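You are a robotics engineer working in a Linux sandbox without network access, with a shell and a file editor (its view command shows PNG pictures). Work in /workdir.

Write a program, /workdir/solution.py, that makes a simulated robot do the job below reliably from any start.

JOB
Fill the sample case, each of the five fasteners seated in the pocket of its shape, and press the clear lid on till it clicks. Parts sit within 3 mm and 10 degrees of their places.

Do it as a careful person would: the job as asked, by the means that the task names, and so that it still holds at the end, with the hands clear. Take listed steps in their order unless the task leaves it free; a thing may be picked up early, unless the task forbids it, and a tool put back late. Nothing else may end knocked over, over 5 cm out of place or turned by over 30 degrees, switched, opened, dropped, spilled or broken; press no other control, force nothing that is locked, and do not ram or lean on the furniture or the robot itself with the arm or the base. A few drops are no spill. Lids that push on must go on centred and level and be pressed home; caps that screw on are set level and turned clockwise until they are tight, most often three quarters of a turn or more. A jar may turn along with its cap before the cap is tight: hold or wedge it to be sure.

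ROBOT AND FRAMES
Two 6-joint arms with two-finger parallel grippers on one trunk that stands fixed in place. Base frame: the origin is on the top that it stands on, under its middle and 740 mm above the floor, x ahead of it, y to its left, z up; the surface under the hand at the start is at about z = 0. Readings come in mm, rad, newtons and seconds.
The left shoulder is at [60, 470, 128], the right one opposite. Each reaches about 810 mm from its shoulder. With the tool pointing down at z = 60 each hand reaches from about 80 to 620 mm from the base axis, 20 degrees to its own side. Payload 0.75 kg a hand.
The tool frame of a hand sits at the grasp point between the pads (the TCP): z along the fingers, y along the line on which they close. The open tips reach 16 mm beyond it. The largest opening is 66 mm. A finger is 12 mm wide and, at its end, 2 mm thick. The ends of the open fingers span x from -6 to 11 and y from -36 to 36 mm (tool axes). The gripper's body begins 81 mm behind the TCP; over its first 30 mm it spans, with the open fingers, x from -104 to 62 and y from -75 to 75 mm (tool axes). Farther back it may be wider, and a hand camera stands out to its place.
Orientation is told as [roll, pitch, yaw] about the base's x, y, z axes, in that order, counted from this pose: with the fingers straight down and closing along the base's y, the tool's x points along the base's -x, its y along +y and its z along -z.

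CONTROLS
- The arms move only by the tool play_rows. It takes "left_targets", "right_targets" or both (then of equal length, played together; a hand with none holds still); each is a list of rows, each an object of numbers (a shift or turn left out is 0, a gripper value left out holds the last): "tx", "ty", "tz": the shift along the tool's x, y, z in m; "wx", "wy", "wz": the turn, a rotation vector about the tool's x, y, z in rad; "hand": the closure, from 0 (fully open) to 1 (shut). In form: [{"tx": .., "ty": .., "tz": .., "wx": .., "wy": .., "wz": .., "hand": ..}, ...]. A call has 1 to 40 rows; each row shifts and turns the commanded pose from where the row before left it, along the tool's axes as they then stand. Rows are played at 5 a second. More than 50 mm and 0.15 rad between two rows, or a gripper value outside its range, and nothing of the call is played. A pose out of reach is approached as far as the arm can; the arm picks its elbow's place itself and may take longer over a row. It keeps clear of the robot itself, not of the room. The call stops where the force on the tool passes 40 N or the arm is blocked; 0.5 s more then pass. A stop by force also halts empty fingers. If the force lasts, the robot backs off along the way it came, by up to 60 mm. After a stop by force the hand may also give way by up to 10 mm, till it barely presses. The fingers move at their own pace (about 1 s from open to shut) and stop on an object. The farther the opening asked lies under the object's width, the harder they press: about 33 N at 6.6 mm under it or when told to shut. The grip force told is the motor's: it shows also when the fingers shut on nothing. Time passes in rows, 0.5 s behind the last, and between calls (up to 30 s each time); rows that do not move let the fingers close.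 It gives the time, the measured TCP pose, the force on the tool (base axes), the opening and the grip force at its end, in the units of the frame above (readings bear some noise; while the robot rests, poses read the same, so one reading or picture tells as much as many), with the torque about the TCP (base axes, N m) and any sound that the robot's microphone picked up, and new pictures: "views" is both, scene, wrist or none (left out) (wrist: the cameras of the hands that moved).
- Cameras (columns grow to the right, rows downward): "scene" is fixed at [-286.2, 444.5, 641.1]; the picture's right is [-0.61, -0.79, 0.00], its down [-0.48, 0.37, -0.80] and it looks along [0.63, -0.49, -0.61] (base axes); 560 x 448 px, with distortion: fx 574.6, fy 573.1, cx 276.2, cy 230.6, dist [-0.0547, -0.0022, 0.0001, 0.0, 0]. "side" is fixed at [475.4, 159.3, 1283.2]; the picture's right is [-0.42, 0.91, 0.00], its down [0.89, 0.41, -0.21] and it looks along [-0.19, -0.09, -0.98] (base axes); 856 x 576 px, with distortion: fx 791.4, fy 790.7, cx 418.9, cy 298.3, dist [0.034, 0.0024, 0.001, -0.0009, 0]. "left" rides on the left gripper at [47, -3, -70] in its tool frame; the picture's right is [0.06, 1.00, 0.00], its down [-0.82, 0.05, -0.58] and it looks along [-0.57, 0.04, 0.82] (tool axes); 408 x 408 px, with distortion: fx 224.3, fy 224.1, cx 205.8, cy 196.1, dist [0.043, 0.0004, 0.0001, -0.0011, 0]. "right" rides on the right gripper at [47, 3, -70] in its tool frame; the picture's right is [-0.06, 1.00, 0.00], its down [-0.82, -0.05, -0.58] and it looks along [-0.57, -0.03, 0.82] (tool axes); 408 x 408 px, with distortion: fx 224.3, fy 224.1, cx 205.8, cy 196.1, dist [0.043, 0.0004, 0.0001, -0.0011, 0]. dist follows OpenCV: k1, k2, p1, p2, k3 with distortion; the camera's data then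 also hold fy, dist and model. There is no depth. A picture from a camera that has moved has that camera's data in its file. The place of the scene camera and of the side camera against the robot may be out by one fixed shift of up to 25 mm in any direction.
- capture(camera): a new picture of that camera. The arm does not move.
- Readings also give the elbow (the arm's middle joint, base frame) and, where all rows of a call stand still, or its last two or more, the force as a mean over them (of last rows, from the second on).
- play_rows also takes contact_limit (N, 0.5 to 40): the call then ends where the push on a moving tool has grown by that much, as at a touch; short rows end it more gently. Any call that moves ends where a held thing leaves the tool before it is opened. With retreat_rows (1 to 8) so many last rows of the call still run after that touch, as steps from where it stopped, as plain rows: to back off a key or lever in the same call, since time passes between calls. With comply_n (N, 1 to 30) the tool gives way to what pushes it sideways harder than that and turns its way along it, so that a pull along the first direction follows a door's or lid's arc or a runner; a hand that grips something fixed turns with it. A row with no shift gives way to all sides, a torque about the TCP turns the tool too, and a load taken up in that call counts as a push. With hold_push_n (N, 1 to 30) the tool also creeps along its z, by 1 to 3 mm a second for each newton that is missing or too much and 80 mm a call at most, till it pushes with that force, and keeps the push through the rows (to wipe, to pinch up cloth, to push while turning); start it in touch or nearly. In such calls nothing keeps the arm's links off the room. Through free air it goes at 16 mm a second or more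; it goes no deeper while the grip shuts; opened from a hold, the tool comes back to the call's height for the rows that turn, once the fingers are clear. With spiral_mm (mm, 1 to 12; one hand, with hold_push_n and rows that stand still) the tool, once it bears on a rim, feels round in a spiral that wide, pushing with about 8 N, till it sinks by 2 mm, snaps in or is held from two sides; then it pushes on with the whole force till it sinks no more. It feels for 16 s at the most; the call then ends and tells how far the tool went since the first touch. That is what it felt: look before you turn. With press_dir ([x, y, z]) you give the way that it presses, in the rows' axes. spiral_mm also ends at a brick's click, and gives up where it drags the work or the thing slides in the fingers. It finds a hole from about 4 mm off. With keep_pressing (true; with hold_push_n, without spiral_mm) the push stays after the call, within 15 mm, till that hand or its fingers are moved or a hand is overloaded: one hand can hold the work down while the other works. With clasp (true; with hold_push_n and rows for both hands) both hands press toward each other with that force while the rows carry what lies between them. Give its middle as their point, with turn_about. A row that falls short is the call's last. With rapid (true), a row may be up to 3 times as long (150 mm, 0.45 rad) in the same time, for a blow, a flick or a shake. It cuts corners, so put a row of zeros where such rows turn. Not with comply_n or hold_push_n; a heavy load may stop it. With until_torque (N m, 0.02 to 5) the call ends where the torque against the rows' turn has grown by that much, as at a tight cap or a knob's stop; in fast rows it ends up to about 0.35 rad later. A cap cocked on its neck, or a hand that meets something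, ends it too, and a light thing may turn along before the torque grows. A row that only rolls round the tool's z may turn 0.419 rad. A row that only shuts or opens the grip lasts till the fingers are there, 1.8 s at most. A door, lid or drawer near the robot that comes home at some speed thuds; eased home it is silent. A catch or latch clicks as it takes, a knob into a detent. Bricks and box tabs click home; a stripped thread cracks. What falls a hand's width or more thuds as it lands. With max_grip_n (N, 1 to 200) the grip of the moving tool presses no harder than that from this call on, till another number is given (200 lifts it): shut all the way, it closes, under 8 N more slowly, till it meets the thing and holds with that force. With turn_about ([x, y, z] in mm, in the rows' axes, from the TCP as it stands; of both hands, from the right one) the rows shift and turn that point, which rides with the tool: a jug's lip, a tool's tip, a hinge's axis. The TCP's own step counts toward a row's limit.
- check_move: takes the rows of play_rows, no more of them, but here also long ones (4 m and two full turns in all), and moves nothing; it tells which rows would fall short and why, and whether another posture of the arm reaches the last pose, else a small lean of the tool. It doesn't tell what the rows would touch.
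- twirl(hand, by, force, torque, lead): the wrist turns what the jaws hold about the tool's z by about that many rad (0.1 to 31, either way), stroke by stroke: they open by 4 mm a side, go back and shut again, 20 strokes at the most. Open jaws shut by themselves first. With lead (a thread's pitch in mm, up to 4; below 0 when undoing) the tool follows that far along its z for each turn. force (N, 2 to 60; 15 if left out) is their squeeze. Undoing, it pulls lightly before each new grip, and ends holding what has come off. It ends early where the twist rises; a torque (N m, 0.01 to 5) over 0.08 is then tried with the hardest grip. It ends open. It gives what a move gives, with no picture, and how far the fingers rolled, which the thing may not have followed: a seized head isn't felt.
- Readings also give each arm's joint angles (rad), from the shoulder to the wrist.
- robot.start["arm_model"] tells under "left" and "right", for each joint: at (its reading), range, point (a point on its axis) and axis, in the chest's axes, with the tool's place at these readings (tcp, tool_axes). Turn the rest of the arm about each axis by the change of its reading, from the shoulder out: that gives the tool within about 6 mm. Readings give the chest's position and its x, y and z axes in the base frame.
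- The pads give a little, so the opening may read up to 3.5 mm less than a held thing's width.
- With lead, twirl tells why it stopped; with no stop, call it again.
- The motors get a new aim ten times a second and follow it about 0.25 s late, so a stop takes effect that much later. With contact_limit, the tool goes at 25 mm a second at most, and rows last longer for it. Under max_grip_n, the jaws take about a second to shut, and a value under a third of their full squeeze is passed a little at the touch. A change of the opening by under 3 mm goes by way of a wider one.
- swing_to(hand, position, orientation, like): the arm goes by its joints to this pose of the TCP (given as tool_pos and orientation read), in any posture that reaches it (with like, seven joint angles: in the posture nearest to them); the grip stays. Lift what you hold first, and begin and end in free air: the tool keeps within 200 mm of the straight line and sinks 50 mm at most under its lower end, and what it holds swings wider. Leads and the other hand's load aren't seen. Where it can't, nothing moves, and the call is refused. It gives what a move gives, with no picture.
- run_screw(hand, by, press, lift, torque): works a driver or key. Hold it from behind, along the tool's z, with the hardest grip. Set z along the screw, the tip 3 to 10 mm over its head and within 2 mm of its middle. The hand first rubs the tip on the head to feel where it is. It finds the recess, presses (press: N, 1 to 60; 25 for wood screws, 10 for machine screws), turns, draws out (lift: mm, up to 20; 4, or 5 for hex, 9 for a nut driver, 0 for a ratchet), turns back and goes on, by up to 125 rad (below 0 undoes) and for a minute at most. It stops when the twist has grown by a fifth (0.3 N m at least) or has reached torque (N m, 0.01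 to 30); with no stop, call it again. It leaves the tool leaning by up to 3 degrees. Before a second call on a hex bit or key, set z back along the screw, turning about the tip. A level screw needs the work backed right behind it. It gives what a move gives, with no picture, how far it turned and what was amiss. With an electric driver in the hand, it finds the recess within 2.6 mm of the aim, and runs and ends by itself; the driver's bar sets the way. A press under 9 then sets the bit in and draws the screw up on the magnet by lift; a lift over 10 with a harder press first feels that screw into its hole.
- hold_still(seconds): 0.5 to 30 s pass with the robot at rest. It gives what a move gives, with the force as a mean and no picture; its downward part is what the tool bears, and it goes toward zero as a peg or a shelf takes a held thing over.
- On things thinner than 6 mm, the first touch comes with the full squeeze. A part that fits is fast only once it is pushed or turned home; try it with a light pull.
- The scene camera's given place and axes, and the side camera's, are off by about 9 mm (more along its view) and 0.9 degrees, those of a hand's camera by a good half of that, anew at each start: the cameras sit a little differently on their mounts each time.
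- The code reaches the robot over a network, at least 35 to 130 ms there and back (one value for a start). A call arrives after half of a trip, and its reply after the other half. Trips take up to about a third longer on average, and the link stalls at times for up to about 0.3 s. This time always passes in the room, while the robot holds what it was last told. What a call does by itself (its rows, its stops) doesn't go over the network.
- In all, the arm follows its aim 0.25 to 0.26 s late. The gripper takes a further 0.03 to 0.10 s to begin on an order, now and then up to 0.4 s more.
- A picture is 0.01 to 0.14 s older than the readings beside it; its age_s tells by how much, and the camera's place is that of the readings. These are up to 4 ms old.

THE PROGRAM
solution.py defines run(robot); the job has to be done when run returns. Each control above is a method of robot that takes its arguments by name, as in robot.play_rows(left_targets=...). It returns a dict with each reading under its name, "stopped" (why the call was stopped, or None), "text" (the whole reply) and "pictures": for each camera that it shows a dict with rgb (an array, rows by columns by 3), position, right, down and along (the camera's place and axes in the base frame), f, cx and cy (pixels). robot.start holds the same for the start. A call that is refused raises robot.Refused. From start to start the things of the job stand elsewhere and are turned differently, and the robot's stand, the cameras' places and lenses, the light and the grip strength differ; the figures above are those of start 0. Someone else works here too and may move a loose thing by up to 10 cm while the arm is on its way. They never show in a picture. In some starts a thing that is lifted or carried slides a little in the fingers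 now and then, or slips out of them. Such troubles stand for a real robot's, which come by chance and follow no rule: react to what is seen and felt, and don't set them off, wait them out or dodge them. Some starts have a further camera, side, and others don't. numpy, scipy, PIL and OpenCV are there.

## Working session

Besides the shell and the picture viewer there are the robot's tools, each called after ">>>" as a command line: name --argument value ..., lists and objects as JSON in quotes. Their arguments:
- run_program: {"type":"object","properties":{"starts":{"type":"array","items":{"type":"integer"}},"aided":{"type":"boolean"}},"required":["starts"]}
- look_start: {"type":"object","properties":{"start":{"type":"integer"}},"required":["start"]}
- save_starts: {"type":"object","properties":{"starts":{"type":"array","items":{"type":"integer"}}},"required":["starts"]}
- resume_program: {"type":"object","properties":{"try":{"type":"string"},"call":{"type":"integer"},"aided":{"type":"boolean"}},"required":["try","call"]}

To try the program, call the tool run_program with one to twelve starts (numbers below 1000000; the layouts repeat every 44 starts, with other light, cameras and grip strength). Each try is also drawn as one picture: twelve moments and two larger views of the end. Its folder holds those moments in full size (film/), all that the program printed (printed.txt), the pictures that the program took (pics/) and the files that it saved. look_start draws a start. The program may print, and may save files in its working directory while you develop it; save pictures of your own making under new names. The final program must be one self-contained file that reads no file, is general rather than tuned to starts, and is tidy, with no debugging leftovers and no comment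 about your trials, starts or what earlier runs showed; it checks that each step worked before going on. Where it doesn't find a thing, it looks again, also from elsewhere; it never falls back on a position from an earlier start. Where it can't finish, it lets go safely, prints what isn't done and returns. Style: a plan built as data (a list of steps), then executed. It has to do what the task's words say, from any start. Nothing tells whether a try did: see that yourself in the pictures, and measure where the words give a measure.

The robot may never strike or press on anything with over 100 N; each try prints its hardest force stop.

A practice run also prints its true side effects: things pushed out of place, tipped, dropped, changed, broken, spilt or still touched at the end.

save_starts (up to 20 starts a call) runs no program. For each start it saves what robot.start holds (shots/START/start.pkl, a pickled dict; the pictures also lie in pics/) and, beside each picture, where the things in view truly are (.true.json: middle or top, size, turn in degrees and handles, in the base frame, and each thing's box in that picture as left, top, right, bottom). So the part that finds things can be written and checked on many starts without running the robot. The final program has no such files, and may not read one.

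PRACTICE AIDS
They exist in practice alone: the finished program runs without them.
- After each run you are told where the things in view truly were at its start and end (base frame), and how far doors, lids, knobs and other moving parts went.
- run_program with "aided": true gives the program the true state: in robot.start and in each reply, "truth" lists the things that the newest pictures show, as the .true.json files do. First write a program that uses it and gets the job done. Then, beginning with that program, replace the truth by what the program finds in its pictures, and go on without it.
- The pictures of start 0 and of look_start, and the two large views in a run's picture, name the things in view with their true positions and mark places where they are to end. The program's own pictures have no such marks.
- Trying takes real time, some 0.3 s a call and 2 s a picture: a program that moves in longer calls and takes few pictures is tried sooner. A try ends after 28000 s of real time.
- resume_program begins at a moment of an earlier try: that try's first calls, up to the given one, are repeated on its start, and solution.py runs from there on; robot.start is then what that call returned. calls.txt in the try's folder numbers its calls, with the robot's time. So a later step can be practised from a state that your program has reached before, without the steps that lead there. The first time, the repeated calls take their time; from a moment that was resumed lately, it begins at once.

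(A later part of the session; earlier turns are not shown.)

>>> run_program --starts '[0,1,4,6,8,9,10,11]' --aided true

```text
start 0: the program ran to its end; ended at 620 s after 557 calls; force stops 0; side effects: none; picture: runs/026_start0/film.png
truly, at the start (base frame, mm): sample case middle [331.0, 87.0, 11.0], turned -101.0 degrees; two-hole stopper middle [422.0, 258.0, 7.0], turned 169.0 degrees; ball stopper middle [358.0, -152.0, 11.0], turned 45.0 degrees; wheel stopper middle [249.0, 350.0, 7.0], turned -31.0 degrees; strap buckle middle [152.0, 162.0, 7.0], turned -61.0 degrees; cube stopper middle [510.0, 232.0, 11.0], turned 61.0 degrees; case lid middle [481.0, 93.0, 25.0], turned -89.0 degrees; scrap tray middle [335.0, -280.0, 13.0], turned -90.0 degrees; stock carton middle [655.0, 150.0, 50.0], turned -93.0 degrees; stock carton middle [645.0, 420.0, 60.0], turned -88.0 degrees; dispenser foot middle [325.0, -480.0, 49.0], turned -90.0 degrees
truly, at the end (base frame, mm): sample case middle [341.0, 78.0, 11.0], turned -102.0 degrees; two-hole stopper middle [328.0, 144.0, 22.0], turned 78.0 degrees; ball stopper middle [316.0, 85.0, 26.0], turned -170.0 degrees; wheel stopper middle [303.0, 23.0, 22.0], turned -102.0 degrees; strap buckle middle [379.0, 134.0, 22.0], turned -102.0 degrees; cube stopper middle [353.0, 12.0, 26.0], turned -12.0 degrees; case lid middle [341.0, 78.0, 34.0], turned -102.0 degrees; dispenser foot middle [325.0, -480.0, 49.0], turned -90.0 degrees; scrap tray middle [335.0, -280.0, 13.0], turned -90.0 degrees; leaflet middle [604.0, -480.0, 133.0], turned -90.0 degrees; spool middle [305.0, -650.0, 29.0], turned -90.0 degrees; stock carton middle [645.0, 420.0, 60.0], turned -88.0 degrees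; empty spool middle [415.0, -720.0, 29.0], turned -90.0 degrees; stock carton middle [655.0, 150.0, 50.0], turned -93.0 degrees
seat the cube: the case has gone
seat the cube: the cube isn't where it was
seat the cube: the cube isn't where it was
seat the cube: the cube isn't where it was
seat the cube: the cube isn't where it was
seat the cube: the cube isn't where it was
check the filling: the cube isn't seated
check the filling: the cube had to be seated again
Not done: seat the cube

start 1: the program ran to its end; ended at 469 s after 391 calls; force stops 0; side effects: none; picture: runs/026_start1/film.png
truly, at the start (base frame, mm): sample case middle [227.0, 136.0, 11.0], turned 171.0 degrees; two-hole stopper middle [435.0, -127.0, 7.0], turned -81.0 degrees; ball stopper middle [300.0, 351.0, 11.0], turned 64.0 degrees; wheel stopper middle [206.0, 22.0, 7.0], turned -113.0 degrees; strap buckle middle [260.0, -123.0, 7.0], turned 138.0 degrees; cube stopper middle [106.0, 340.0, 11.0], turned -57.0 degrees; case lid middle [497.0, 90.0, 25.0], turned 87.0 degrees; scrap tray middle [335.0, -280.0, 13.0], turned -90.0 degrees; stock carton middle [645.0, 420.0, 60.0], turned -88.0 degrees; stock carton middle [655.0, 150.0, 50.0], turned -93.0 degrees
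truly, at the end (base frame, mm): sample case middle [226.0, 135.0, 11.0], turned 172.0 degrees; two-hole stopper middle [291.0, 153.0, 22.0], turned -7.0 degrees; ball stopper middle [230.0, 161.0, 26.0], turned -131.0 degrees; wheel stopper middle [168.0, 169.0, 22.0], turned 173.0 degrees; strap buckle middle [285.0, 100.0, 22.0], turned 173.0 degrees; cube stopper middle [162.0, 117.0, 26.0], turned -7.0 degrees; case lid middle [226.0, 135.0, 34.0], turned 172.0 degrees; dispenser foot middle [325.0, -480.0, 49.0], turned -90.0 degrees; scrap tray middle [335.0, -280.0, 13.0], turned -90.0 degrees; leaflet middle [604.0, -480.0, 133.0], turned -90.0 degrees; spool middle [305.0, -650.0, 29.0], turned -90.0 degrees; stock carton middle [645.0, 420.0, 60.0], turned -88.0 degrees; empty spool middle [415.0, -720.0, 29.0], turned -90.0 degrees; stock carton middle [655.0, 150.0, 50.0], turned -93.0 degrees
seat the ball: the case isn't where it was
The case is filled and its lid has clicked home.

start 4: the program ran to its end; ended at 483 s after 443 calls; force stops 0; side effects: none; picture: runs/026_start4/film.png
truly, at the start (base frame, mm): sample case middle [199.0, 101.0, 11.0], turned -52.0 degrees; two-hole stopper middle [470.0, 77.0, 7.0], turned 169.0 degrees; ball stopper middle [495.0, 18.0, 11.0], turned -33.0 degrees; wheel stopper middle [282.0, 387.0, 7.0], turned 36.0 degrees; strap buckle middle [396.0, -11.0, 7.0], turned -172.0 degrees; cube stopper middle [297.0, 263.0, 11.0], turned 69.0 degrees; case lid middle [452.0, 234.0, 25.0], turned -90.0 degrees; spool middle [305.0, -650.0, 29.0], turned -90.0 degrees; empty spool middle [415.0, -720.0, 29.0], turned -90.0 degrees; dispenser foot middle [325.0, -480.0, 49.0],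 turned -90.0 degrees; leaflet middle [604.0, -480.0, 133.0], turned -90.0 degrees; stock carton middle [655.0, 150.0, 50.0], turned -93.0 degrees; stock carton middle [645.0, 420.0, 60.0], turned -88.0 degrees; scrap tray middle [335.0, -280.0, 13.0], turned -90.0 degrees
truly, at the end (base frame, mm): sample case middle [202.0, 98.0, 11.0], turned -53.0 degrees; two-hole stopper middle [144.0, 132.0, 22.0], turned -54.0 degrees; ball stopper middle [182.0, 82.0, 26.0], turned 57.0 degrees; wheel stopper middle [219.0, 33.0, 22.0], turned -52.0 degrees; strap buckle middle [186.0, 163.0, 22.0], turned -53.0 degrees; cube stopper middle [261.0, 65.0, 26.0], turned -142.0 degrees; case lid middle [202.0, 98.0, 34.0], turned 127.0 degrees; spool middle [305.0, -650.0, 29.0], turned -90.0 degrees; empty spool middle [415.0, -720.0, 29.0], turned -90.0 degrees; dispenser foot middle [325.0, -480.0, 49.0], turned -90.0 degrees; leaflet middle [604.0, -480.0, 133.0], turned -90.0 degrees; stock carton middle [645.0, 420.0, 60.0], turned -88.0 degrees; scrap tray middle [335.0, -280.0, 13.0], turned -90.0 degrees; stock carton middle [655.0, 150.0, 50.0], turned -93.0 degrees
seat the buckle: the case has gone
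seat the buckle: the buckle isn't where it was
seat the buckle: the buckle isn't where it was
seat the buckle: the buckle isn't where it was
seat the buckle: the buckle isn't where it was
seat the buckle: the buckle isn't where it was
check the filling: the buckle had to be seated again
Not done: seat the buckle

start 6: the program ran to its end; ended at 405 s after 363 calls; force stops 0; side effects: none; picture: runs/026_start6/film.png
truly, at the start (base frame, mm): sample case middle [229.0, 63.0, 11.0], turned 14.0 degrees; two-hole stopper middle [527.0, 58.0, 7.0], turned 126.0 degrees; ball stopper middle [540.0, -1.0, 11.0], turned -81.0 degrees; wheel stopper middle [308.0, 208.0, 7.0], turned 133.0 degrees; strap buckle middle [200.0, -90.0, 7.0], turned 165.0 degrees; cube stopper middle [214.0, 204.0, 11.0], turned -108.0 degrees; case lid middle [426.0, 334.0, 25.0], turned 8.0 degrees; spool middle [305.0, -650.0, 29.0], turned -90.0 degrees; empty spool middle [415.0, -720.0, 29.0], turned -90.0 degrees; dispenser foot middle [325.0, -480.0, 49.0], turned -90.0 degrees; leaflet middle [604.0, -480.0, 133.0], turned -90.0 degrees; scrap tray middle [335.0, -280.0, 13.0], turned -90.0 degrees
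truly, at the end (base frame, mm): sample case middle [230.0, 63.0, 11.0], turned 14.0 degrees; two-hole stopper middle [176.0, 23.0, 22.0], turned -167.0 degrees; ball stopper middle [235.0, 39.0, 26.0], turned -39.0 degrees; wheel stopper middle [296.0, 53.0, 22.0], turned 13.0 degrees; strap buckle middle [164.0, 74.0, 22.0], turned 14.0 degrees; cube stopper middle [284.0, 104.0, 26.0], turned 13.0 degrees; case lid middle [230.0, 63.0, 34.0], turned 14.0 degrees; spool middle [305.0, -650.0, 29.0], turned -90.0 degrees; empty spool middle [415.0, -720.0, 29.0], turned -90.0 degrees; dispenser foot middle [325.0, -480.0, 49.0], turned -90.0 degrees; leaflet middle [604.0, -480.0, 133.0], turned -90.0 degrees; stock carton middle [645.0, 420.0, 60.0], turned -88.0 degrees; scrap tray middle [335.0, -280.0, 13.0], turned -90.0 degrees; stock carton middle [655.0, 150.0, 50.0], turned -93.0 degrees
The case is filled and its lid has clicked home.

start 8: the program ran to its end; ended at 379 s after 337 calls; force stops 0; side effects: none; picture: runs/026_start8/film.png
truly, at the start (base frame, mm): sample case middle [242.0, 169.0, 11.0], turned -87.0 degrees; two-hole stopper middle [170.0, -97.0, 7.0], turned 148.0 degrees; ball stopper middle [108.0, 52.0, 11.0], turned -61.0 degrees; wheel stopper middle [134.0, 188.0, 7.0], turned 30.0 degrees; strap buckle middle [287.0, -114.0, 7.0], turned -64.0 degrees; cube stopper middle [365.0, 131.0, 11.0], turned -117.0 degrees; case lid middle [398.0, 320.0, 25.0], turned -77.0 degrees; leaflet middle [554.0, -480.0, 133.0], turned -90.0 degrees; dispenser foot middle [275.0, -480.0, 49.0], turned -90.0 degrees; scrap tray middle [285.0, -280.0, 13.0], turned -90.0 degrees; empty spool middle [365.0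, -720.0, 29.0], turned -90.0 degrees; stock carton middle [595.0, 420.0, 60.0], turned -88.0 degrees; stock carton middle [605.0, 150.0, 50.0], turned -93.0 degrees
truly, at the end (base frame, mm): sample case middle [246.0, 168.0, 11.0], turned -87.0 degrees; two-hole stopper middle [216.0, 228.0, 22.0], turned -87.0 degrees; ball stopper middle [220.0, 168.0, 26.0], turned -140.0 degrees; wheel stopper middle [224.0, 105.0, 22.0], turned -86.0 degrees; strap buckle middle [268.0, 231.0, 22.0], turned -87.0 degrees; cube stopper middle [276.0, 107.0, 26.0], turned -88.0 degrees; case lid middle [246.0, 168.0, 34.0], turned 93.0 degrees; leaflet middle [554.0, -480.0, 133.0], turned -90.0 degrees; dispenser foot middle [275.0, -480.0, 49.0], turned -90.0 degrees; stock carton middle [595.0, 420.0, 60.0], turned -88.0 degrees; scrap tray middle [285.0, -280.0, 13.0], turned -90.0 degrees; spool middle [255.0, -650.0, 29.0], turned -90.0 degrees; stock carton middle [605.0, 150.0, 50.0], turned -93.0 degrees
seat the buckle: the buckle isn't where it was
The case is filled and its lid has clicked home.

start 9: the program ran to its end; ended at 1129 s after 1226 calls; force stops 1, the hardest at 40 N; side effects: none; picture: runs/026_start9/film.png
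truly, at the start (base frame, mm): sample case middle [108.0, 277.0, 11.0], turned -97.0 degrees; two-hole stopper middle [102.0, 36.0, 7.0], turned 91.0 degrees; ball stopper middle [240.0, 40.0, 11.0], turned 154.0 degrees; wheel stopper middle [315.0, 365.0, 7.0], turned 10.0 degrees; strap buckle middle [335.0, 202.0, 7.0], turned 100.0 degrees; cube stopper middle [248.0, 155.0, 11.0], turned 23.0 degrees; case lid middle [413.0, 40.0, 25.0], turned 110.0 degrees; leaflet middle [554.0, -430.0, 133.0], turned -90.0 degrees; dispenser foot middle [275.0, -430.0, 49.0], turned -90.0 degrees; spool middle [255.0, -600.0, 29.0], turned -90.0 degrees; empty spool middle [365.0, -670.0, 29.0], turned -90.0 degrees; scrap tray middle [285.0, -230.0, 13.0], turned -90.0 degrees; stock carton middle [595.0, 470.0, 60.0], turned -88.0 degrees; stock carton middle [605.0, 200.0, 50.0], turned -93.0 degrees
truly, at the end (base frame, mm): sample case middle [108.0, 283.0, 11.0], turned -96.0 degrees; two-hole stopper middle [200.0, 255.0, 7.0], turned 1.0 degrees; ball stopper middle [240.0, 40.0, 11.0], turned 154.0 degrees; wheel stopper middle [315.0, 365.0, 7.0], turned 10.0 degrees; strap buckle middle [140.0, 342.0, 22.0], turned 85.0 degrees; cube stopper middle [127.0, 219.0, 26.0], turned 173.0 degrees; case lid middle [413.0, 40.0, 25.0], turned 110.0 degrees; leaflet middle [554.0, -430.0, 133.0], turned -90.0 degrees; dispenser foot middle [275.0, -430.0, 49.0], turned -90.0 degrees; stock carton middle [595.0, 470.0, 60.0], turned -88.0 degrees; spool middle [255.0, -600.0, 29.0], turned -90.0 degrees; scrap tray middle [285.0, -230.0, 13.0], turned -90.0 degrees; empty spool middle [365.0, -670.0, 29.0], turned -90.0 degrees; stock carton middle [605.0, 200.0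, 50.0], turned -93.0 degrees
seat the buckle: the case has gone
seat the buckle: the buckle isn't where it was
seat the buckle: the fingers missed the buckle
seat the buckle: the buckle isn't where it was
seat the buckle: the buckle isn't where it was
seat the buckle: the buckle isn't where it was
seat the two-hole: the case isn't where it was
seat the two-hole: the case isn't where it was
seat the two-hole: the case isn't where it was
seat the two-hole: no way to take the two-hole
seat the two-hole: no way to take the two-hole
seat the two-hole: no way to take the two-hole
seat the ball: no way to take the ball
seat the ball: no way to take the ball
seat the ball: no way to take the ball
seat the ball: no way to take the ball
seat the ball: no way to take the ball
seat the ball: no way to take the ball
seat the wheel: no way to take the wheel
seat the wheel: no way to take the wheel
seat the wheel: no way to take the wheel
seat the wheel: no way to take the wheel
seat the wheel: no way to take the wheel
seat the wheel: no way to take the wheel
check the filling: the buckle had to be seated again
check the filling: the case isn't where it was
check the filling: the cube isn't where it was
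check the filling: the buckle isn't where it was
check the filling: the buckle isn't where it was
check the filling: the buckle isn't where it was
Not done: seat the buckle; seat the two-hole; seat the ball; seat the wheel; check the filling; press the lid on

start 10: the program ran to its end; ended at 769 s after 630 calls; force stops 0; side effects: none; picture: runs/026_start10/film.png
truly, at the start (base frame, mm): sample case middle [241.0, 163.0, 11.0], turned -39.0 degrees; two-hole stopper middle [362.0, -18.0, 7.0], turned 94.0 degrees; ball stopper middle [298.0, -64.0, 11.0], turned 118.0 degrees; wheel stopper middle [331.0, 351.0, 7.0], turned -66.0 degrees; strap buckle middle [242.0, -9.0, 7.0], turned 64.0 degrees; cube stopper middle [393.0, 229.0, 11.0], turned -115.0 degrees; case lid middle [485.0, 51.0, 25.0], turned -83.0 degrees; scrap tray middle [335.0, -280.0, 13.0], turned -90.0 degrees; stock carton middle [655.0, 150.0, 50.0], turned -93.0 degrees
truly, at the end (base frame, mm): sample case middle [240.0, 164.0, 11.0], turned -39.0 degrees; two-hole stopper middle [176.0, 183.0, 22.0], turned -40.0 degrees; ball stopper middle [223.0, 143.0, 26.0], turned -66.0 degrees; wheel stopper middle [272.0, 105.0, 22.0], turned -39.0 degrees; strap buckle middle [208.0, 224.0, 24.0], turned -39.0 degrees; cube stopper middle [305.0, 146.0, 26.0], turned 51.0 degrees; case lid middle [243.0, 158.0, 44.0], turned 142.0 degrees; dispenser foot middle [325.0, -480.0, 49.0], turned -90.0 degrees; scrap tray middle [335.0, -280.0, 13.0], turned -90.0 degrees; leaflet middle [604.0, -480.0, 133.0], turned -90.0 degrees; spool middle [305.0, -650.0, 29.0], turned -90.0 degrees; empty spool middle [415.0, -720.0, 29.0], turned -90.0 degrees
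seat the buckle: the case isn't where it was
seat the ball: the ball isn't where it was
press the lid on: the lid has shifted in the hand
press the lid on: no way to take the lid
press the lid on: the lid is nowhere to be seen
press the lid on: the lid is nowhere to be seen
press the lid on: the lid is nowhere to be seen
press the lid on: the lid is nowhere to be seen
Not done: press the lid on

start 11: the program ran to its end; ended at 835 s after 271 calls; force stops 0; side effects: sample buckle is still touched; picture: runs/026_start11/film.png
truly, at the start (base frame, mm): sample case middle [117.0, 287.0, 11.0], turned -32.0 degrees; two-hole stopper middle [250.0, 69.0, 7.0], turned 174.0 degrees; ball stopper middle [263.0, 283.0, 11.0], turned 136.0 degrees; wheel stopper middle [439.0, 307.0, 7.0], turned -25.0 degrees; strap buckle middle [372.0, -144.0, 7.0], turned -102.0 degrees; cube stopper middle [242.0, 143.0, 11.0], turned 170.0 degrees; case lid middle [368.0, 127.0, 25.0], turned -94.0 degrees; scrap tray middle [335.0, -280.0, 13.0], turned -90.0 degrees; stock carton middle [645.0, 420.0, 60.0], turned -88.0 degrees; stock carton middle [655.0, 150.0, 50.0], turned -93.0 degrees
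truly, at the end (base frame, mm): sample case middle [117.0, 287.0, 11.0], turned -32.0 degrees; two-hole stopper middle [250.0, 69.0, 7.0], turned 174.0 degrees; ball stopper middle [263.0, 283.0, 11.0], turned 136.0 degrees; wheel stopper middle [439.0, 307.0, 7.0], turned -25.0 degrees; strap buckle middle [87.0, 255.0, 178.0], turned -118.0 degrees; cube stopper middle [242.0, 143.0, 11.0], turned 170.0 degrees; case lid middle [368.0, 127.0, 25.0], turned -94.0 degrees; dispenser foot middle [325.0, -480.0, 49.0], turned -90.0 degrees; leaflet middle [604.0, -480.0, 133.0], turned -90.0 degrees; scrap tray middle [335.0, -280.0, 13.0], turned -90.0 degrees; spool middle [305.0, -650.0, 29.0], turned -90.0 degrees; empty spool middle [415.0, -720.0, 29.0], turned -90.0 degrees
seat the buckle: the case isn't where it was
seat the buckle: stopped in row 21 (left hand): the held thing left the tool; the commanded pose is now the measured one
seat the buckle: the case isn't where it was
seat the buckle: no place to put the buckle down
seat the buckle: no place to put the buckle down
seat the buckle: no place to put the buckle down
seat the cube: no free way for the arm
seat the cube: no free way for the arm
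seat the cube: no free way for the arm
seat the cube: no free way for the arm
seat the cube: no free way for the arm
seat the cube: no free way for the arm
seat the two-hole: no free way for the arm
seat the two-hole: no free way for the arm
seat the two-hole: no free way for the arm
seat the two-hole: no free way for the arm
seat the two-hole: no free way for the arm
seat the two-hole: no free way for the arm
seat the ball: no free way for the arm
seat the ball: no free way for the arm
seat the ball: no free way for the arm
seat the ball: no free way for the arm
seat the ball: no free way for the arm
seat the ball: no free way for the arm
seat the wheel: no free way for the arm
seat the wheel: no free way for the arm
seat the wheel: no free way for the arm
seat the wheel: no free way for the arm
seat the wheel: no free way for the arm
seat the wheel: no free way for the arm
check the filling: no free way for the arm
check the filling: no free way for the arm
check the filling: no free way for the arm
check the filling: no free way for the arm
check the filling: no free way for the arm
check the filling: no free way for the arm
take the hands clear: no place to put the buckle down
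take the hands clear: no place to put the buckle down
take the hands clear: no place to put the buckle down
take the hands clear: no place to put the buckle down
take the hands clear: no place to put the buckle down
take the hands clear: no place to put the buckle down
Not done: seat the buckle; seat the cube; seat the two-hole; seat the ball; seat the wheel; check the filling; press the lid on; take the hands clear
```

```bash
cd /workdir && wc -l src/*.py dev/*.py && cat src/n_job.py src/o_run.py
```

```text
   140 src/a_geom.py
   138 src/b_shot.py
    59 src/c_fingers.py
   103 src/d_case.py
   104 src/e_parts.py
    41 src/f_lid.py
    17 src/f_solids.py
    66 src/g_kin.py
    65 src/h_world.py
   189 src/i_arm.py
   104 src/j_room.py
    82 src/k_spot.py
   222 src/l_bench.py
    89 src/m_grips.py
   216 src/n_job.py
    33 src/o_run.py
    11 dev/an6.py
     8 dev/an9.py
   105 dev/ba_case.py
    87 dev/ba_case2.py
    64 dev/ba_case3.py
    36 dev/ba_fing.py
    83 dev/ba_fing2.py
    33 dev/ba_lid.py
    50 dev/ba_parts.py
    24 dev/common.py
    28 dev/devlib.py
    33 dev/e1.py
    20 dev/e10.py
    37 dev/e11.py
    22 dev/e12.py
    37 dev/e13.py
    23 dev/e14.py
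    18 dev/e15.py
    42 dev/e16.py
    30 dev/e2.py
    27 dev/e3.py
    29 dev/e4.py
    24 dev/e5.py
    31 dev/e6.py
    10 dev/e7.py
    29 dev/e8.py
    27 dev/e9.py
    35 dev/explib.py
    18 dev/lib.py
    54 dev/log.py
    13 dev/mont.py
    30 dev/ov.py
    30 dev/rec.py
    20 dev/rp.py
    12 dev/show.py
     9 dev/t1.py
    12 dev/t10.py
    15 dev/t11.py
    29 dev/t12.py
    18 dev/t13.py
    44 dev/t14.py
    12 dev/t15.py
    39 dev/t16.py
    37 dev/t17.py
    18 dev/t18.py
    20 dev/t19.py
    18 dev/t2.py
    33 dev/t20.py
    12 dev/t21.py
    27 dev/t22.py
    17 dev/t3.py
    27 dev/t30.py
    22 dev/t31.py
     6 dev/t4.py
    21 dev/t40.py
     9 dev/t41.py
    24 dev/t42.py
    11 dev/t43.py
    14 dev/t44.py
    14 dev/t45.py
    17 dev/t46.py
     6 dev/t5.py
     7 dev/t6.py
    19 dev/t7.py
    14 dev/t8.py
    10 dev/t9.py
    12 dev/tab.py
  3441 total
# ---------------------------------------------------------------- the job

TIPS = np.array([PAD_X, 0.0, TIP_Z])
HARDEST_PRESS = 36.0


class Job(Bench):

    # ------------------------------------------------------------ taking hold

    def reaches(self, arm, tool, opening):
        """Whether there is a way to above a pose and down to it."""
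        above = shift(z=HOVER) @ tool
        path, down = self.room.route(arm, above), arm.line(above, tool)
        if path is None or down is None:
            return False
        self.make_way(arm)
        return arm.allows(np.r_[path, down], opening)

    def fetch(self, name):
        """Finds a thing and takes it, unless a hand has it already; gives that hand's arm."""
        for arm in self.arms:
            if arm.load == name:
                return arm
        if "case" not in self.poses:
            self.find("case")
        self.see_neighbours(name, *self.find(name))
        for _, hold in Chooser(self, name).holds(self.poses[name])[:12]:
            if hold.arm not in self.tuned:
                self.tune(hold.arm)
            if self.reaches(hold.arm, self.poses[name] @ hold.tool, hold.opening):
                self.pick(name, hold)
                return hold.arm
        raise Trouble(f"no way to take the {name}")

    def pick(self, name, hold):
        arm, planned = hold.arm, self.poses[name]

        def goal(height):
            level = self.poses[name][2, 3]
            return levelled(self.poses[name], height + (min(level, POCKET_FLOOR + 1) if level < CASE_TOP + 6 else level)) @ hold.tool

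        self.travel(arm, goal(HOVER))
        shot = arm.look()
        if not self.observe(name, arm, shot) or moved(planned, self.poses[name]):
            raise Trouble(f"the {name} isn't where it was")
        arm.move(goal(SOLIDS[name][-1][1] - hold.tips + 9), 15.0, hold.opening)
        if not self.track(name, arm, arm.look()):
            raise Trouble(f"the {name} isn't where it was")
        arm.move(goal(8.0), 8.0)
        arm.lower(goal(1.0), TIPS)
        arm.set_fingers(0.0)
        lying, squared = inv(arm.tool) @ self.poses[name], inv(hold.tool)
        arm.load, arm.load_pose, arm.hold = name, pose(squared[:3, :3], (lying[0, 3], 0.0, lying[2, 3])), hold
        if not -4.5 < arm.opening - hold.width < 2.5:
            self.let_go(arm)
            raise Trouble(f"the fingers missed the {name}")
        arm.load_known = self.poses.pop(name)[2, 3] < 5 and self.see_load(arm, arm.look(), (1.5, 1.5, 0.3), (1.0, 1.0, 3.0))

    def see_load(self, arm, shot, slide=0.4, twist=0.7):
        """Refits where the load sits in the hand; False if it doesn't show there."""
        fit = self.fit(arm.load, shot, arm.mount @ arm.load_pose, spread(slide, twist))
        if fit.share < LEAST_SHARE[arm.load]:
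            return False
        arm.load_pose = inv(arm.mount) @ fit.T
        for piece in SCREENS[arm.load]:
            shot.hide(apply(fit.T, piece))
        return True

    # ------------------------------------------------------------ letting go

    def let_go(self, arm):
        name, T = arm.load, arm.tool @ arm.load_pose
        arm.load = None
        self.world.put(name, levelled(T, T[2, 3] * (T[2, 3] > 8)))
        arm.set_fingers(min(max(arm.hold.opening, arm.opening + 12), FULL_OPENING))
        arm.move(shift(z=45) @ arm.tool)

    def set_down(self, arm):
        """Leaves the load at a free place on the table."""
        for _, at in Chooser(self, arm.load).spots(arm.hold)[:12]:
            tool = at @ inv(arm.load_pose)
            if self.reaches(arm, tool, arm.hold.opening):
                self.travel(arm, shift(z=HOVER) @ tool)
                arm.move(shift(z=14) @ tool)
                arm.lower(shift(z=-2) @ tool, TIPS)
                self.let_go(arm)
                return
        raise Trouble(f"no place to put the {arm.load} down")

    # ------------------------------------------------------------ bringing home

    def sight(self, arm):
        """Takes a picture; refits the load in the hand and the case under it."""
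        shot = arm.look()
        if not (self.see_load(arm, shot) or self.see_load(arm, shot, 3.0, 8.0)):
            arm.load_known = False
            raise Trouble(f"the {arm.load} has shifted in the hand")
        before = self.poses["case"]
        if not (self.track("case", arm, shot) or self.observe("case", arm, shot)):
            self.recover()
            self.find("case", [arm])
        elif not moved(before, self.poses["case"]):
            return
        raise Trouble("the case isn't where it was")

    def over(self, arm, place, height):
        """The tool's pose with the load so high above a place in the case."""
        return self.poses["case"] @ shift(z=height) @ place @ inv(arm.load_pose)

    def offset(self, arm, place):
        """How far the load is from a place in the case: shifts and turns."""
        return to_vector(inv(self.poses["case"] @ place) @ arm.tool @ arm.load_pose)

    def carry(self, name):
        """Brings a thing above its place, by way of the table where it has to be taken anew; gives the arm and the place."""
        for _ in range(3):
            arm = self.fetch(name)
            chooser = Chooser(self, name)
            for cost, place in chooser.homes(arm.hold) if arm.load_known else ():
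                if cost <= chooser.detour and self.reaches(arm, self.over(arm, place, 0.0), arm.hold.opening):
                    self.travel(arm, self.over(arm, place, HOVER))
                    self.sight(arm)
                    return arm, place
            self.set_down(arm)
        raise Trouble(f"no way to the case with the {name}")

    def enter(self, arm, place):
        """Lowers the load past the case's top, looking and correcting on the way."""
        rim, lid = CASE_TOP - place[2, 3], arm.load == "lid"
        for _ in range(4):
            arm.move(self.over(arm, place, rim + 18))
            self.sight(arm)
            arm.move(self.over(arm, place, rim + 9), 6.0)
            arm.lower(self.over(arm, place, rim + 4.5), arm.load_pose[:3, 3])
            self.sight(arm)
            arm.ease_in(self.over(arm, place, rim - 3), arm.load_pose[:3, 3], 1.5, 0.35, 0.004 if lid else 0.012)
            self.world.loosen("case", 0.5, 0.3)
            self.sight(arm)
            offset = self.offset(arm, place)
            if offset[2] < rim - 1.5 or not lid and np.linalg.norm(offset[:2]) < 0.9:
                return
        raise Trouble(f"the {arm.load} doesn't go in")

    def see_seat(self, name, place, arm, shot):
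        """Whether a fastener shows seated at a place; if so, it is a mark on the case from now on."""
        case = self.expect("case", arm, shot)[0]
        views = [(shot, part_matcher(PARTS[name], balanced(shot, self.poses["case"]), True))]
        fit = fit_pose(views, case @ place, spread((1.5, 1.5, 0.3), (1.0, 1.0, 4.0)), (8, 5, 3, 2))
        seat = levelled(inv(case) @ fit.T, POCKET_FLOOR)
        self.seated.pop(name, None)
        self.note = fit, to_vector(inv(place) @ seat)
        if fit.share >= LEAST_SHARE[name] and apart(seat, shift(*POCKETS[name][0])) < 3.0:
            self.seated[name] = seat
        return name in self.seated

    # ------------------------------------------------------------ the steps

    def stow(self, name):
        arm, place = self.carry(name)
        self.enter(arm, place)
        self.let_go(arm)
        self.seated[name] = place
        shot = arm.look()
        self.see("case", arm, shot)
        if not self.see_seat(name, place, arm, shot):
            raise Trouble(f"the {name} isn't seated")

    def check_filling(self):
        """Looks at the filled case from two sides, and seats again what isn't seated."""
        unlike = None
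        for _ in range(2):
            arm, shot = self.look_for("case", None, unlike) or self.find("case")
            unlike = arm.tool
            for name in PARTS:
                if name not in self.seated or not self.see_seat(name, self.seated[name], arm, shot):
                    self.stow(name)
                    raise Trouble(f"the {name} had to be seated again")

    def close(self):
        arm, place = self.carry("lid")
        self.enter(arm, place)
        light, clicked = arm.aim, False
        for _ in range(30):
            if arm.force[2] < BORNE:
                light = arm.aim
            arm.sink(arm.load_pose[:3, 3], 1.5)
            clicked = "snap" in arm.reply["text"] or "click" in arm.reply["text"]
            if clicked or arm.force[2] > HARDEST_PRESS:
                break
        height = self.offset(arm, place)[2]
        arm.step(light - arm.aim, 3)
        if not clicked or height > 2.5:
            raise Trouble("the lid hasn't clicked home")
        self.let_go(arm)

    def recover(self):
        """Lifts the hands clear of the things, and takes note of a load that is lost."""
        for arm in self.arms:
            if arm.load:
                arm.set_fingers(0.0)
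                if arm.opening < 0.4 * arm.hold.width:
                    self.world.put(arm.load, levelled(arm.tool @ arm.load_pose, 0.0), 60.0, 90.0)
                    arm.load = None
            lowest = apply(arm.tool, apply(arm.load_pose, HULLS[arm.load]) if arm.load else finger_points(arm.opening))[:, 2].min()
            if lowest < 60:
                arm.glide(shift(z=70 - lowest) @ arm.tool, 12.0)

    def withdraw(self):
        for arm in self.arms:
            if arm.load:
                self.set_down(arm)
        for arm in self.arms:
            self.park(arm)


# ---------------------------------------------------------------- the plan

Step = namedtuple("Step", "title action arguments needs")
PLAN = [
    Step("find the things", Job.survey, (), ()),
    *(Step(f"seat the {name}", Job.stow, (name,), ("find the things",)) for name in PARTS),
    Step("check the filling", Job.check_filling, (), ("find the things",)),
    Step("press the lid on", Job.close, (), ("check the filling",)),
    Step("take the hands clear", Job.withdraw, (), ()),
]
TRIES = 6


def carry_out(job, step):
    """Tries a step till it has worked; False if it never does."""
    for attempt in range(TRIES):
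        try:
            if attempt:
                job.recover()
            step.action(job, *step.arguments)
            return True
        except Trouble as trouble:
            print(f"{step.title}: {trouble}")
    return False


def run(robot):
    job, done = Job(robot), set()
    for step in PLAN:
        if done.issuperset(step.needs) and carry_out(job, step):
            done.add(step.title)
    undone = [step.title for step in PLAN if step.title not in done]
    print("Not done: " + "; ".join(undone) if undone else "The case is filled and its lid has clicked home.")
```

```bash
cd /workdir && cat src/l_bench.py src/k_spot.py
```

```text
# ---------------------------------------------------------------- keeping track of the things

THINGS = ("case", "lid", *PARTS)
PERIODS = {"case": 2 * np.pi, "lid": np.pi, **{name: part.period for name, part in PARTS.items()}}
LEAST_SHARE = {"case": 0.5, "lid": 0.5, **dict.fromkeys(PARTS, 0.65)}
LOOK_FROM = {"case": 270.0, "lid": 260.0, **dict.fromkeys(PARTS, 190.0)}
SLANT = 14 * DEG
SIGHT = np.array([-np.sin(SLANT), 0.0, np.cos(SLANT)])
SURVEY = [(260, 330), (260, 30), (420, 180), (130, 230), (430, 420), (380, -120), (140, -120), (180, 460), (300, -330)]


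def aligned(T, like, period):
    """Of the poses that look the same, the one that is turned most nearly like another."""
    off = wrap(yaw_of(like) - yaw_of(T))
    return T @ turn(z=off - wrap(off, period) if period else off)


def levelled(T, z):
    return flat(T[0, 3], T[1, 3], yaw_of(T), z)


def apart(A, B):
    return np.linalg.norm(A[:2, 3] - B[:2, 3])


def moved(A, B):
    return apart(A, B) > 25 or abs(wrap(yaw_of(A) - yaw_of(B))) > 15 * DEG


def distinct(poses, period, most=3):
    """The best few of a blob's poses that differ in their turn."""
    out = []
    for misfit, T in poses:
        if misfit < 2 * poses[0][0] + 0.02 and all(abs(wrap(yaw_of(T) - yaw_of(U), period)) > 20 * DEG for U in out):
            out.append(T)
    return out[:most]


class Bench:
    """The arms and the things on the table, as the hands' cameras tell of them."""

    def __init__(self, robot):
        self.world = World({hand: Chain(robot.start, hand) for hand in HANDS}, (*THINGS, "guess"))
        self.poses = self.world.poses
        self.room = Room(self.world)
        self.arms = [Arm(robot, hand, self.world) for hand in HANDS]
        self.seated = {}
        self.wide_shots, self.tuned, self.area = [], set(), None

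    # ------------------------------------------------------------ getting about

    def make_way(self, arm):
        """Parks the other arm on its own side."""
        for other in self.arms:
            if other is not arm:
                self.park(other)

    def park(self, arm):
        side = np.sign(arm.chain.shoulder[1])
        if arm.tool[1, 3] * side < 340 or arm.tool[2, 3] < 170:
            self.travel(arm, pose(DOWN, arm.chain.shoulder + (310, -50 * side, 110)))

    def travel(self, arm, goal, pace=42.0):
        path = self.room.route(arm, goal)
        if path is None:
            raise Trouble("no free way for the arm")
        arm.follow(path, pace, None if arm.load else FULL_OPENING)

    def viewpoints(self, arm, target, distance, prisms):
        """Tool poses whose camera looks at a point, each with its cost."""
        heading = np.arctan2(*(target - arm.chain.shoulder)[1::-1])
        for yaw in np.arange(-150, 181, 30) * DEG:
            for lean in np.array([-15, 0, 15, 30]) * DEG:
                rot = (turn(z=heading + yaw) @ pose(DOWN) @ turn(y=-lean))[:3, :3]
                tool = pose(rot, target - rot @ (inv(arm.mount)[:3, 3] + distance * SIGHT))
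                cost = self.room.cost(arm, tool, FULL_OPENING, prisms, 35.0)
                if cost < np.inf:
                    sight = target - np.linspace(60, distance, 8)[:, None] * (rot @ SIGHT)
                    cost += 5 * (self.room.gap(sight, prisms) < 12) + ((SLANT + lean) / (32 * DEG)) ** 2
                    yield cost + 0.3 * np.abs(arm.solve(tool) - arm.joints).max(), tool

    def look_at(self, xy, distance, arms=None, unlike=None):
        """Takes a picture of a place; with unlike, with the hand turned otherwise than in that pose."""
        target, prisms = np.r_[xy, 10.0], self.room.prisms()
        options = [(cost + (arm is not self.arms[0]), arm, tool) for arm in arms or self.arms
                   for cost, tool in self.viewpoints(arm, target, distance, prisms)
                   if unlike is None or np.linalg.norm(to_vector(inv(unlike) @ tool)[3:]) > 75 * DEG]
        for _, arm, tool in sorted(options, key=lambda option: option[0])[:12]:
            path = self.room.route(arm, tool)
            if path is not None:
                self.make_way(arm)
                if arm.allows(path, FULL_OPENING):
                    arm.follow(path, 42.0, None if arm.load else FULL_OPENING)
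                    return arm, arm.look()
        return None, None

    # ------------------------------------------------------------ reading pictures

    def shelves(self):
        """The outlines and heights of what a fastener may come to lie on."""
        return [(apply(self.poses[name], at_height(outline, 0.0))[:, :2], top)
                for name, outline, top in (("lid", LID, LID_TOP), ("case", BLOCK, CASE_TOP - 2)) if name in self.poses]

    def fit(self, name, shot, guess, cov, start=None):
        """Fits a thing's pose in the camera's frame."""
        start = guess if start is None else start
        image = balanced(shot, levelled(shot.pose @ start, 0.0))
        if name == "case":
            chroma = np.ptp(cv2.GaussianBlur(image, (0, 0), 1.0), axis=2)
            covered = cv2.dilate((chroma > 0.16).astype(np.uint8), np.ones((7, 7)))
            filling = [filling_matcher(part, place, image) for part, place in self.seated.items() if part in PARTS]
            return fit_case(shot, guess, cov, start, [part for part in POCKETS if part not in self.seated], covered, filling)
        match = lid_matcher(shot) if name == "lid" else part_matcher(PARTS[name], image)
        return fit_pose([(shot, match)], guess, cov, (8, 5, 3, 2), start)

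    def expect(self, name, arm, shot):
        return self.world.expect(name, arm.hand, shot.joints, arm.mount)

    def learn(self, expected, fit):
        self.world.learn(expected, fit)
        for name, place in self.seated.items():
            self.poses[name] = self.poses["case"] @ place

    def track(self, name, arm, shot):
        """Refines the pose of a thing that shows where it is expected."""
        expected = self.expect(name, arm, shot)
        fit = self.fit(name, shot, *expected[:2])
        if fit.share >= LEAST_SHARE[name] and fit.good >= 15:
            self.learn(expected, fit)
            return True
        return False

    def observe(self, name, arm, shot, within=np.inf):
        """Finds a thing in a picture, within some way of its last place, and takes in its pose."""
        fits, last = [], self.poses[name]
        found = spot(name, shot, last, self.shelves())
        for poses in [poses for poses in found if apart(poses[0][1], last) < within][:3]:
            for T in distinct(poses, PERIODS[name] or 1.0):
                self.world.put("guess", aligned(T, last, PERIODS[name]), 6.0, 8.0)
                fits.append((self.fit(name, shot, *self.expect("guess", arm, shot)[:2]), self.poses.pop("guess")))
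        fit, T = max(fits, key=lambda item: item[0].share * min(item[0].good, 60), default=(None, None))
        if fit is None or fit.share < LEAST_SHARE[name]:
            return False
        guess, cov, _ = self.expect(name, arm, shot)
        off = to_vector(inv(guess) @ fit.T)
        if off @ np.linalg.solve(cov + fit.cov, off) > 30:
            self.world.put(name, levelled(shot.pose @ fit.T, T[2, 3]))
        expected = self.expect(name, arm, shot)
        self.learn(expected, self.fit(name, shot, *expected[:2], fit.T))
        return True

    def see(self, name, arm, shot):
        if not (self.track(name, arm, shot) or self.observe(name, arm, shot)):
            raise Trouble(f"the {name} has gone")

    def see_neighbours(self, name, arm, shot):
        """Takes note of loose things near this one that have been moved."""
        for other in [other for other in self.poses if other != name and other not in self.seated]:
            if apart(self.poses[other], self.poses[name]) < (160 if other in PARTS and name in PARTS else 260):
                self.observe(other, arm, shot, 130.0)

    # ------------------------------------------------------------ searching

    def sweep(self, names, places):
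        """Takes wide pictures of one stretch of the table after another; gives what each shows of these things."""
        for xy in places:
            arm, shot = self.look_at(xy, 380.0)
            if shot is not None:
                self.wide_shots.append((arm, shot))
                yield {name: [poses[0] for poses in spot(name, shot, flat(*xy), self.shelves())[:2]] for name in names}

    def survey(self):
        best = {}
        for count, sightings in enumerate(self.sweep(THINGS, SURVEY), 1):
            for name, found in sightings.items():
                if found and found[0][0] < best.get(name, np.inf):
                    best[name] = found[0][0]
                    self.world.put(name, found[0][1], 30.0, 40.0)
            if count >= 2 and len(best) == len(THINGS):
                break
        if "case" not in best:
            raise Trouble("the case is nowhere to be seen")
        self.tune(self.arms[0])
        for name in THINGS[1:]:
            with suppress(Trouble):
                self.find(name)
        corners = np.concatenate([apply(T, HULLS[name]) for name, T in self.poses.items()])
        self.area = cv2.convexHull(corners[:, :2].astype(np.float32))[:, 0].astype(float)

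    def map_tall_things(self):
        for arm, shot in self.wide_shots:
            shot.pose = self.world.true_tool(arm.hand, shot.joints) @ inv(arm.mount)
        self.room.tall = tall_things([shot for _, shot in self.wide_shots])

    def look_for(self, name, arms=None, unlike=None):
        arm, shot = self.look_at(self.poses[name][:2, 3], LOOK_FROM[name], arms, unlike)
        return (arm, shot) if shot is not None and self.observe(name, arm, shot) else None

    def find(self, name, arms=None):
        """Sees a thing from near by, where it was last or anywhere else; gives the arm that saw it and its picture."""
        seen = name in self.poses and self.look_for(name, arms)
        if seen:
            return seen
        last = [self.poses[name][:2, 3]] if name in self.poses else []
        for sightings in self.sweep([name], last + SURVEY):
            for _, T in sightings[name]:
                self.world.put(name, T, 30.0, 40.0)
                seen = self.look_for(name)
                if seen:
                    return seen
        self.poses.pop(name, None)
        raise Trouble(f"the {name} is nowhere to be seen")

    def tune(self, arm):
        """Learns what an arm's readings are out by from the case, seen from different sides."""
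        for unlike in (False, True):
            if not self.look_for("case", [arm], arm.tool if unlike else None):
                self.find("case")
        self.tuned.add(arm)
        self.map_tall_things()


# ---------------------------------------------------------------- spotting things in a whole picture

CARDBOARD = np.array([165.0, 128.0, 91.0])
WAYS = disc(1.0, 32)


def hue_mask(image, colour):
    """The pixels that have about a colour's hue and at least half of its saturation."""
    smooth = cv2.GaussianBlur(image, (0, 0), 0.7)
    chroma = np.linalg.norm(smooth - smooth.mean(2, keepdims=True), axis=2)
    saturation = np.linalg.norm(colour - colour.mean()) / colour.mean()
    return (tint(smooth, colour) > np.cos(11 * DEG) * chroma) & (chroma > 0.48 * saturation * smooth.mean(2) + 0.03)


def blobs(mask, least):
    """The convex hulls of a mask's patches of at least so many pixels."""
    contours, _ = cv2.findContours(mask.astype(np.uint8), cv2.RETR_EXTERNAL, cv2.CHAIN_APPROX_SIMPLE)
    return [cv2.convexHull(c)[:, 0].astype(float) for c in contours if cv2.contourArea(c) >= least]


def extents(pixels):
    return (pixels @ WAYS.T).max(0)


def poses_filling(part, shot, hull, floor):
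    """Poses on a floor at which a part fills a blob, each with the misfit of the outlines as a share of its size, best first."""
    wanted, middle = extents(hull) + 0.5, hull.mean(0)
    height = part.corners[:, 2].mean()
    place, found = shot.on_plane(middle, floor + height)[0], []
    for yaw in np.arange(0, max(part.period, 0.1), 7.5 * DEG):
        T = flat(place[0], place[1], yaw, floor)
        for _ in range(2):
            gap = wanted - extents(shot.project(apply(inv(shot.pose) @ T, part.corners)))
            slide = 2 * gap @ WAYS / len(WAYS)
            T = shift(*np.diff(shot.on_plane([middle, middle + slide], floor + height), axis=0)[0]) @ T
        rest = gap - WAYS @ slide
        found.append((np.hypot(rest.std(), 0.5 * rest.mean()) / (wanted.mean() + 3), T))
    return sorted(found, key=lambda item: item[0])


def spot_part(part, shot, mask, shelves):
    """For each blob that might be the part, on the table or on a shelf (outline, height): its poses. The likeliest come first."""
    found = []
    for hull in blobs(mask & ~shot.hidden, 12):
        place = shot.on_plane(hull.mean(0), part.corners[:, 2].mean())[0]
        radius = extents(hull).mean() * apply(inv(shot.pose), place)[2] / shot.focal[0]
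        if 0.55 < 2 * radius / part.size.mean() < 2.0 and -80 < place[0] < 720 and abs(place[1]) < 620:
            floors = [top for outline, top in shelves if outside(outline, shot.on_plane(hull.mean(0), top)[0]) < 10]
            found += [poses_filling(part, shot, hull, floor) for floor in [0.0, *floors]]
    return sorted((poses for poses in found if poses[0][0] < 0.2), key=lambda poses: poses[0][0])


def spot(name, shot, around, shelves):
    """Poses in the base frame that a thing might have in a picture, each with its misfit, in groups by place."""
    if name == "case":
        T, score = search_case(shot, flat(*around[:2, 3]), (260, 260), np.arange(0, 360, 6) * DEG, 4.0)
        found = [search_case(shot, T @ turn(z=flip), (8, 8), np.arange(-4, 4.1, 1.0) * DEG) for flip in (0, np.pi)]
        found = sorted(((0.15 * (1 - score), T) for T, score in found), key=lambda item: item[0])
        return [found] if score > 0.2 else []
    image = balanced(shot, around)
    if name == "lid":
        return spot_part(HANDLE, shot, cv2.GaussianBlur(image.max(2), (0, 0), 0.7) < 0.6, [])
    return spot_part(PARTS[name], shot, hue_mask(image, PARTS[name].colour), shelves)


def tall_things(shots):
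    """Outlines on the table that hold the cartons: the places that no picture shows to be free of them."""
    step = 10.0
    grid = np.stack(np.meshgrid(np.arange(0, 900, step), np.arange(-700, 700, step)), -1)
    covered, free = np.zeros((2,) + grid.shape[:2], bool)
    for shot in shots:
        mask = hue_mask(balanced(shot, flat(*shot.pose[:2, 3])), CARDBOARD) & ~shot.hidden
        filled = np.zeros(mask.shape, np.uint8)
        for hull in blobs(cv2.morphologyEx(mask.astype(np.uint8), cv2.MORPH_OPEN, np.ones((3, 3))), 900):
            cv2.fillConvexPoly(filled, hull.astype(np.int32), 1)
        pixels = shot.project(apply(inv(shot.pose), at_height(grid, 0.0)))
        seen, brown = shot.shows(pixels, 3), sample(cv2.dilate(filled, np.ones((5, 5))), pixels) > 0
        covered |= seen & brown
        free |= seen & ~brown & (sample(shot.grey, pixels) > 0.45 * np.median(shot.grey[~shot.hidden]))
    return [grid[0, 0] + step * hull for hull in blobs(covered & ~free, 20)]
```

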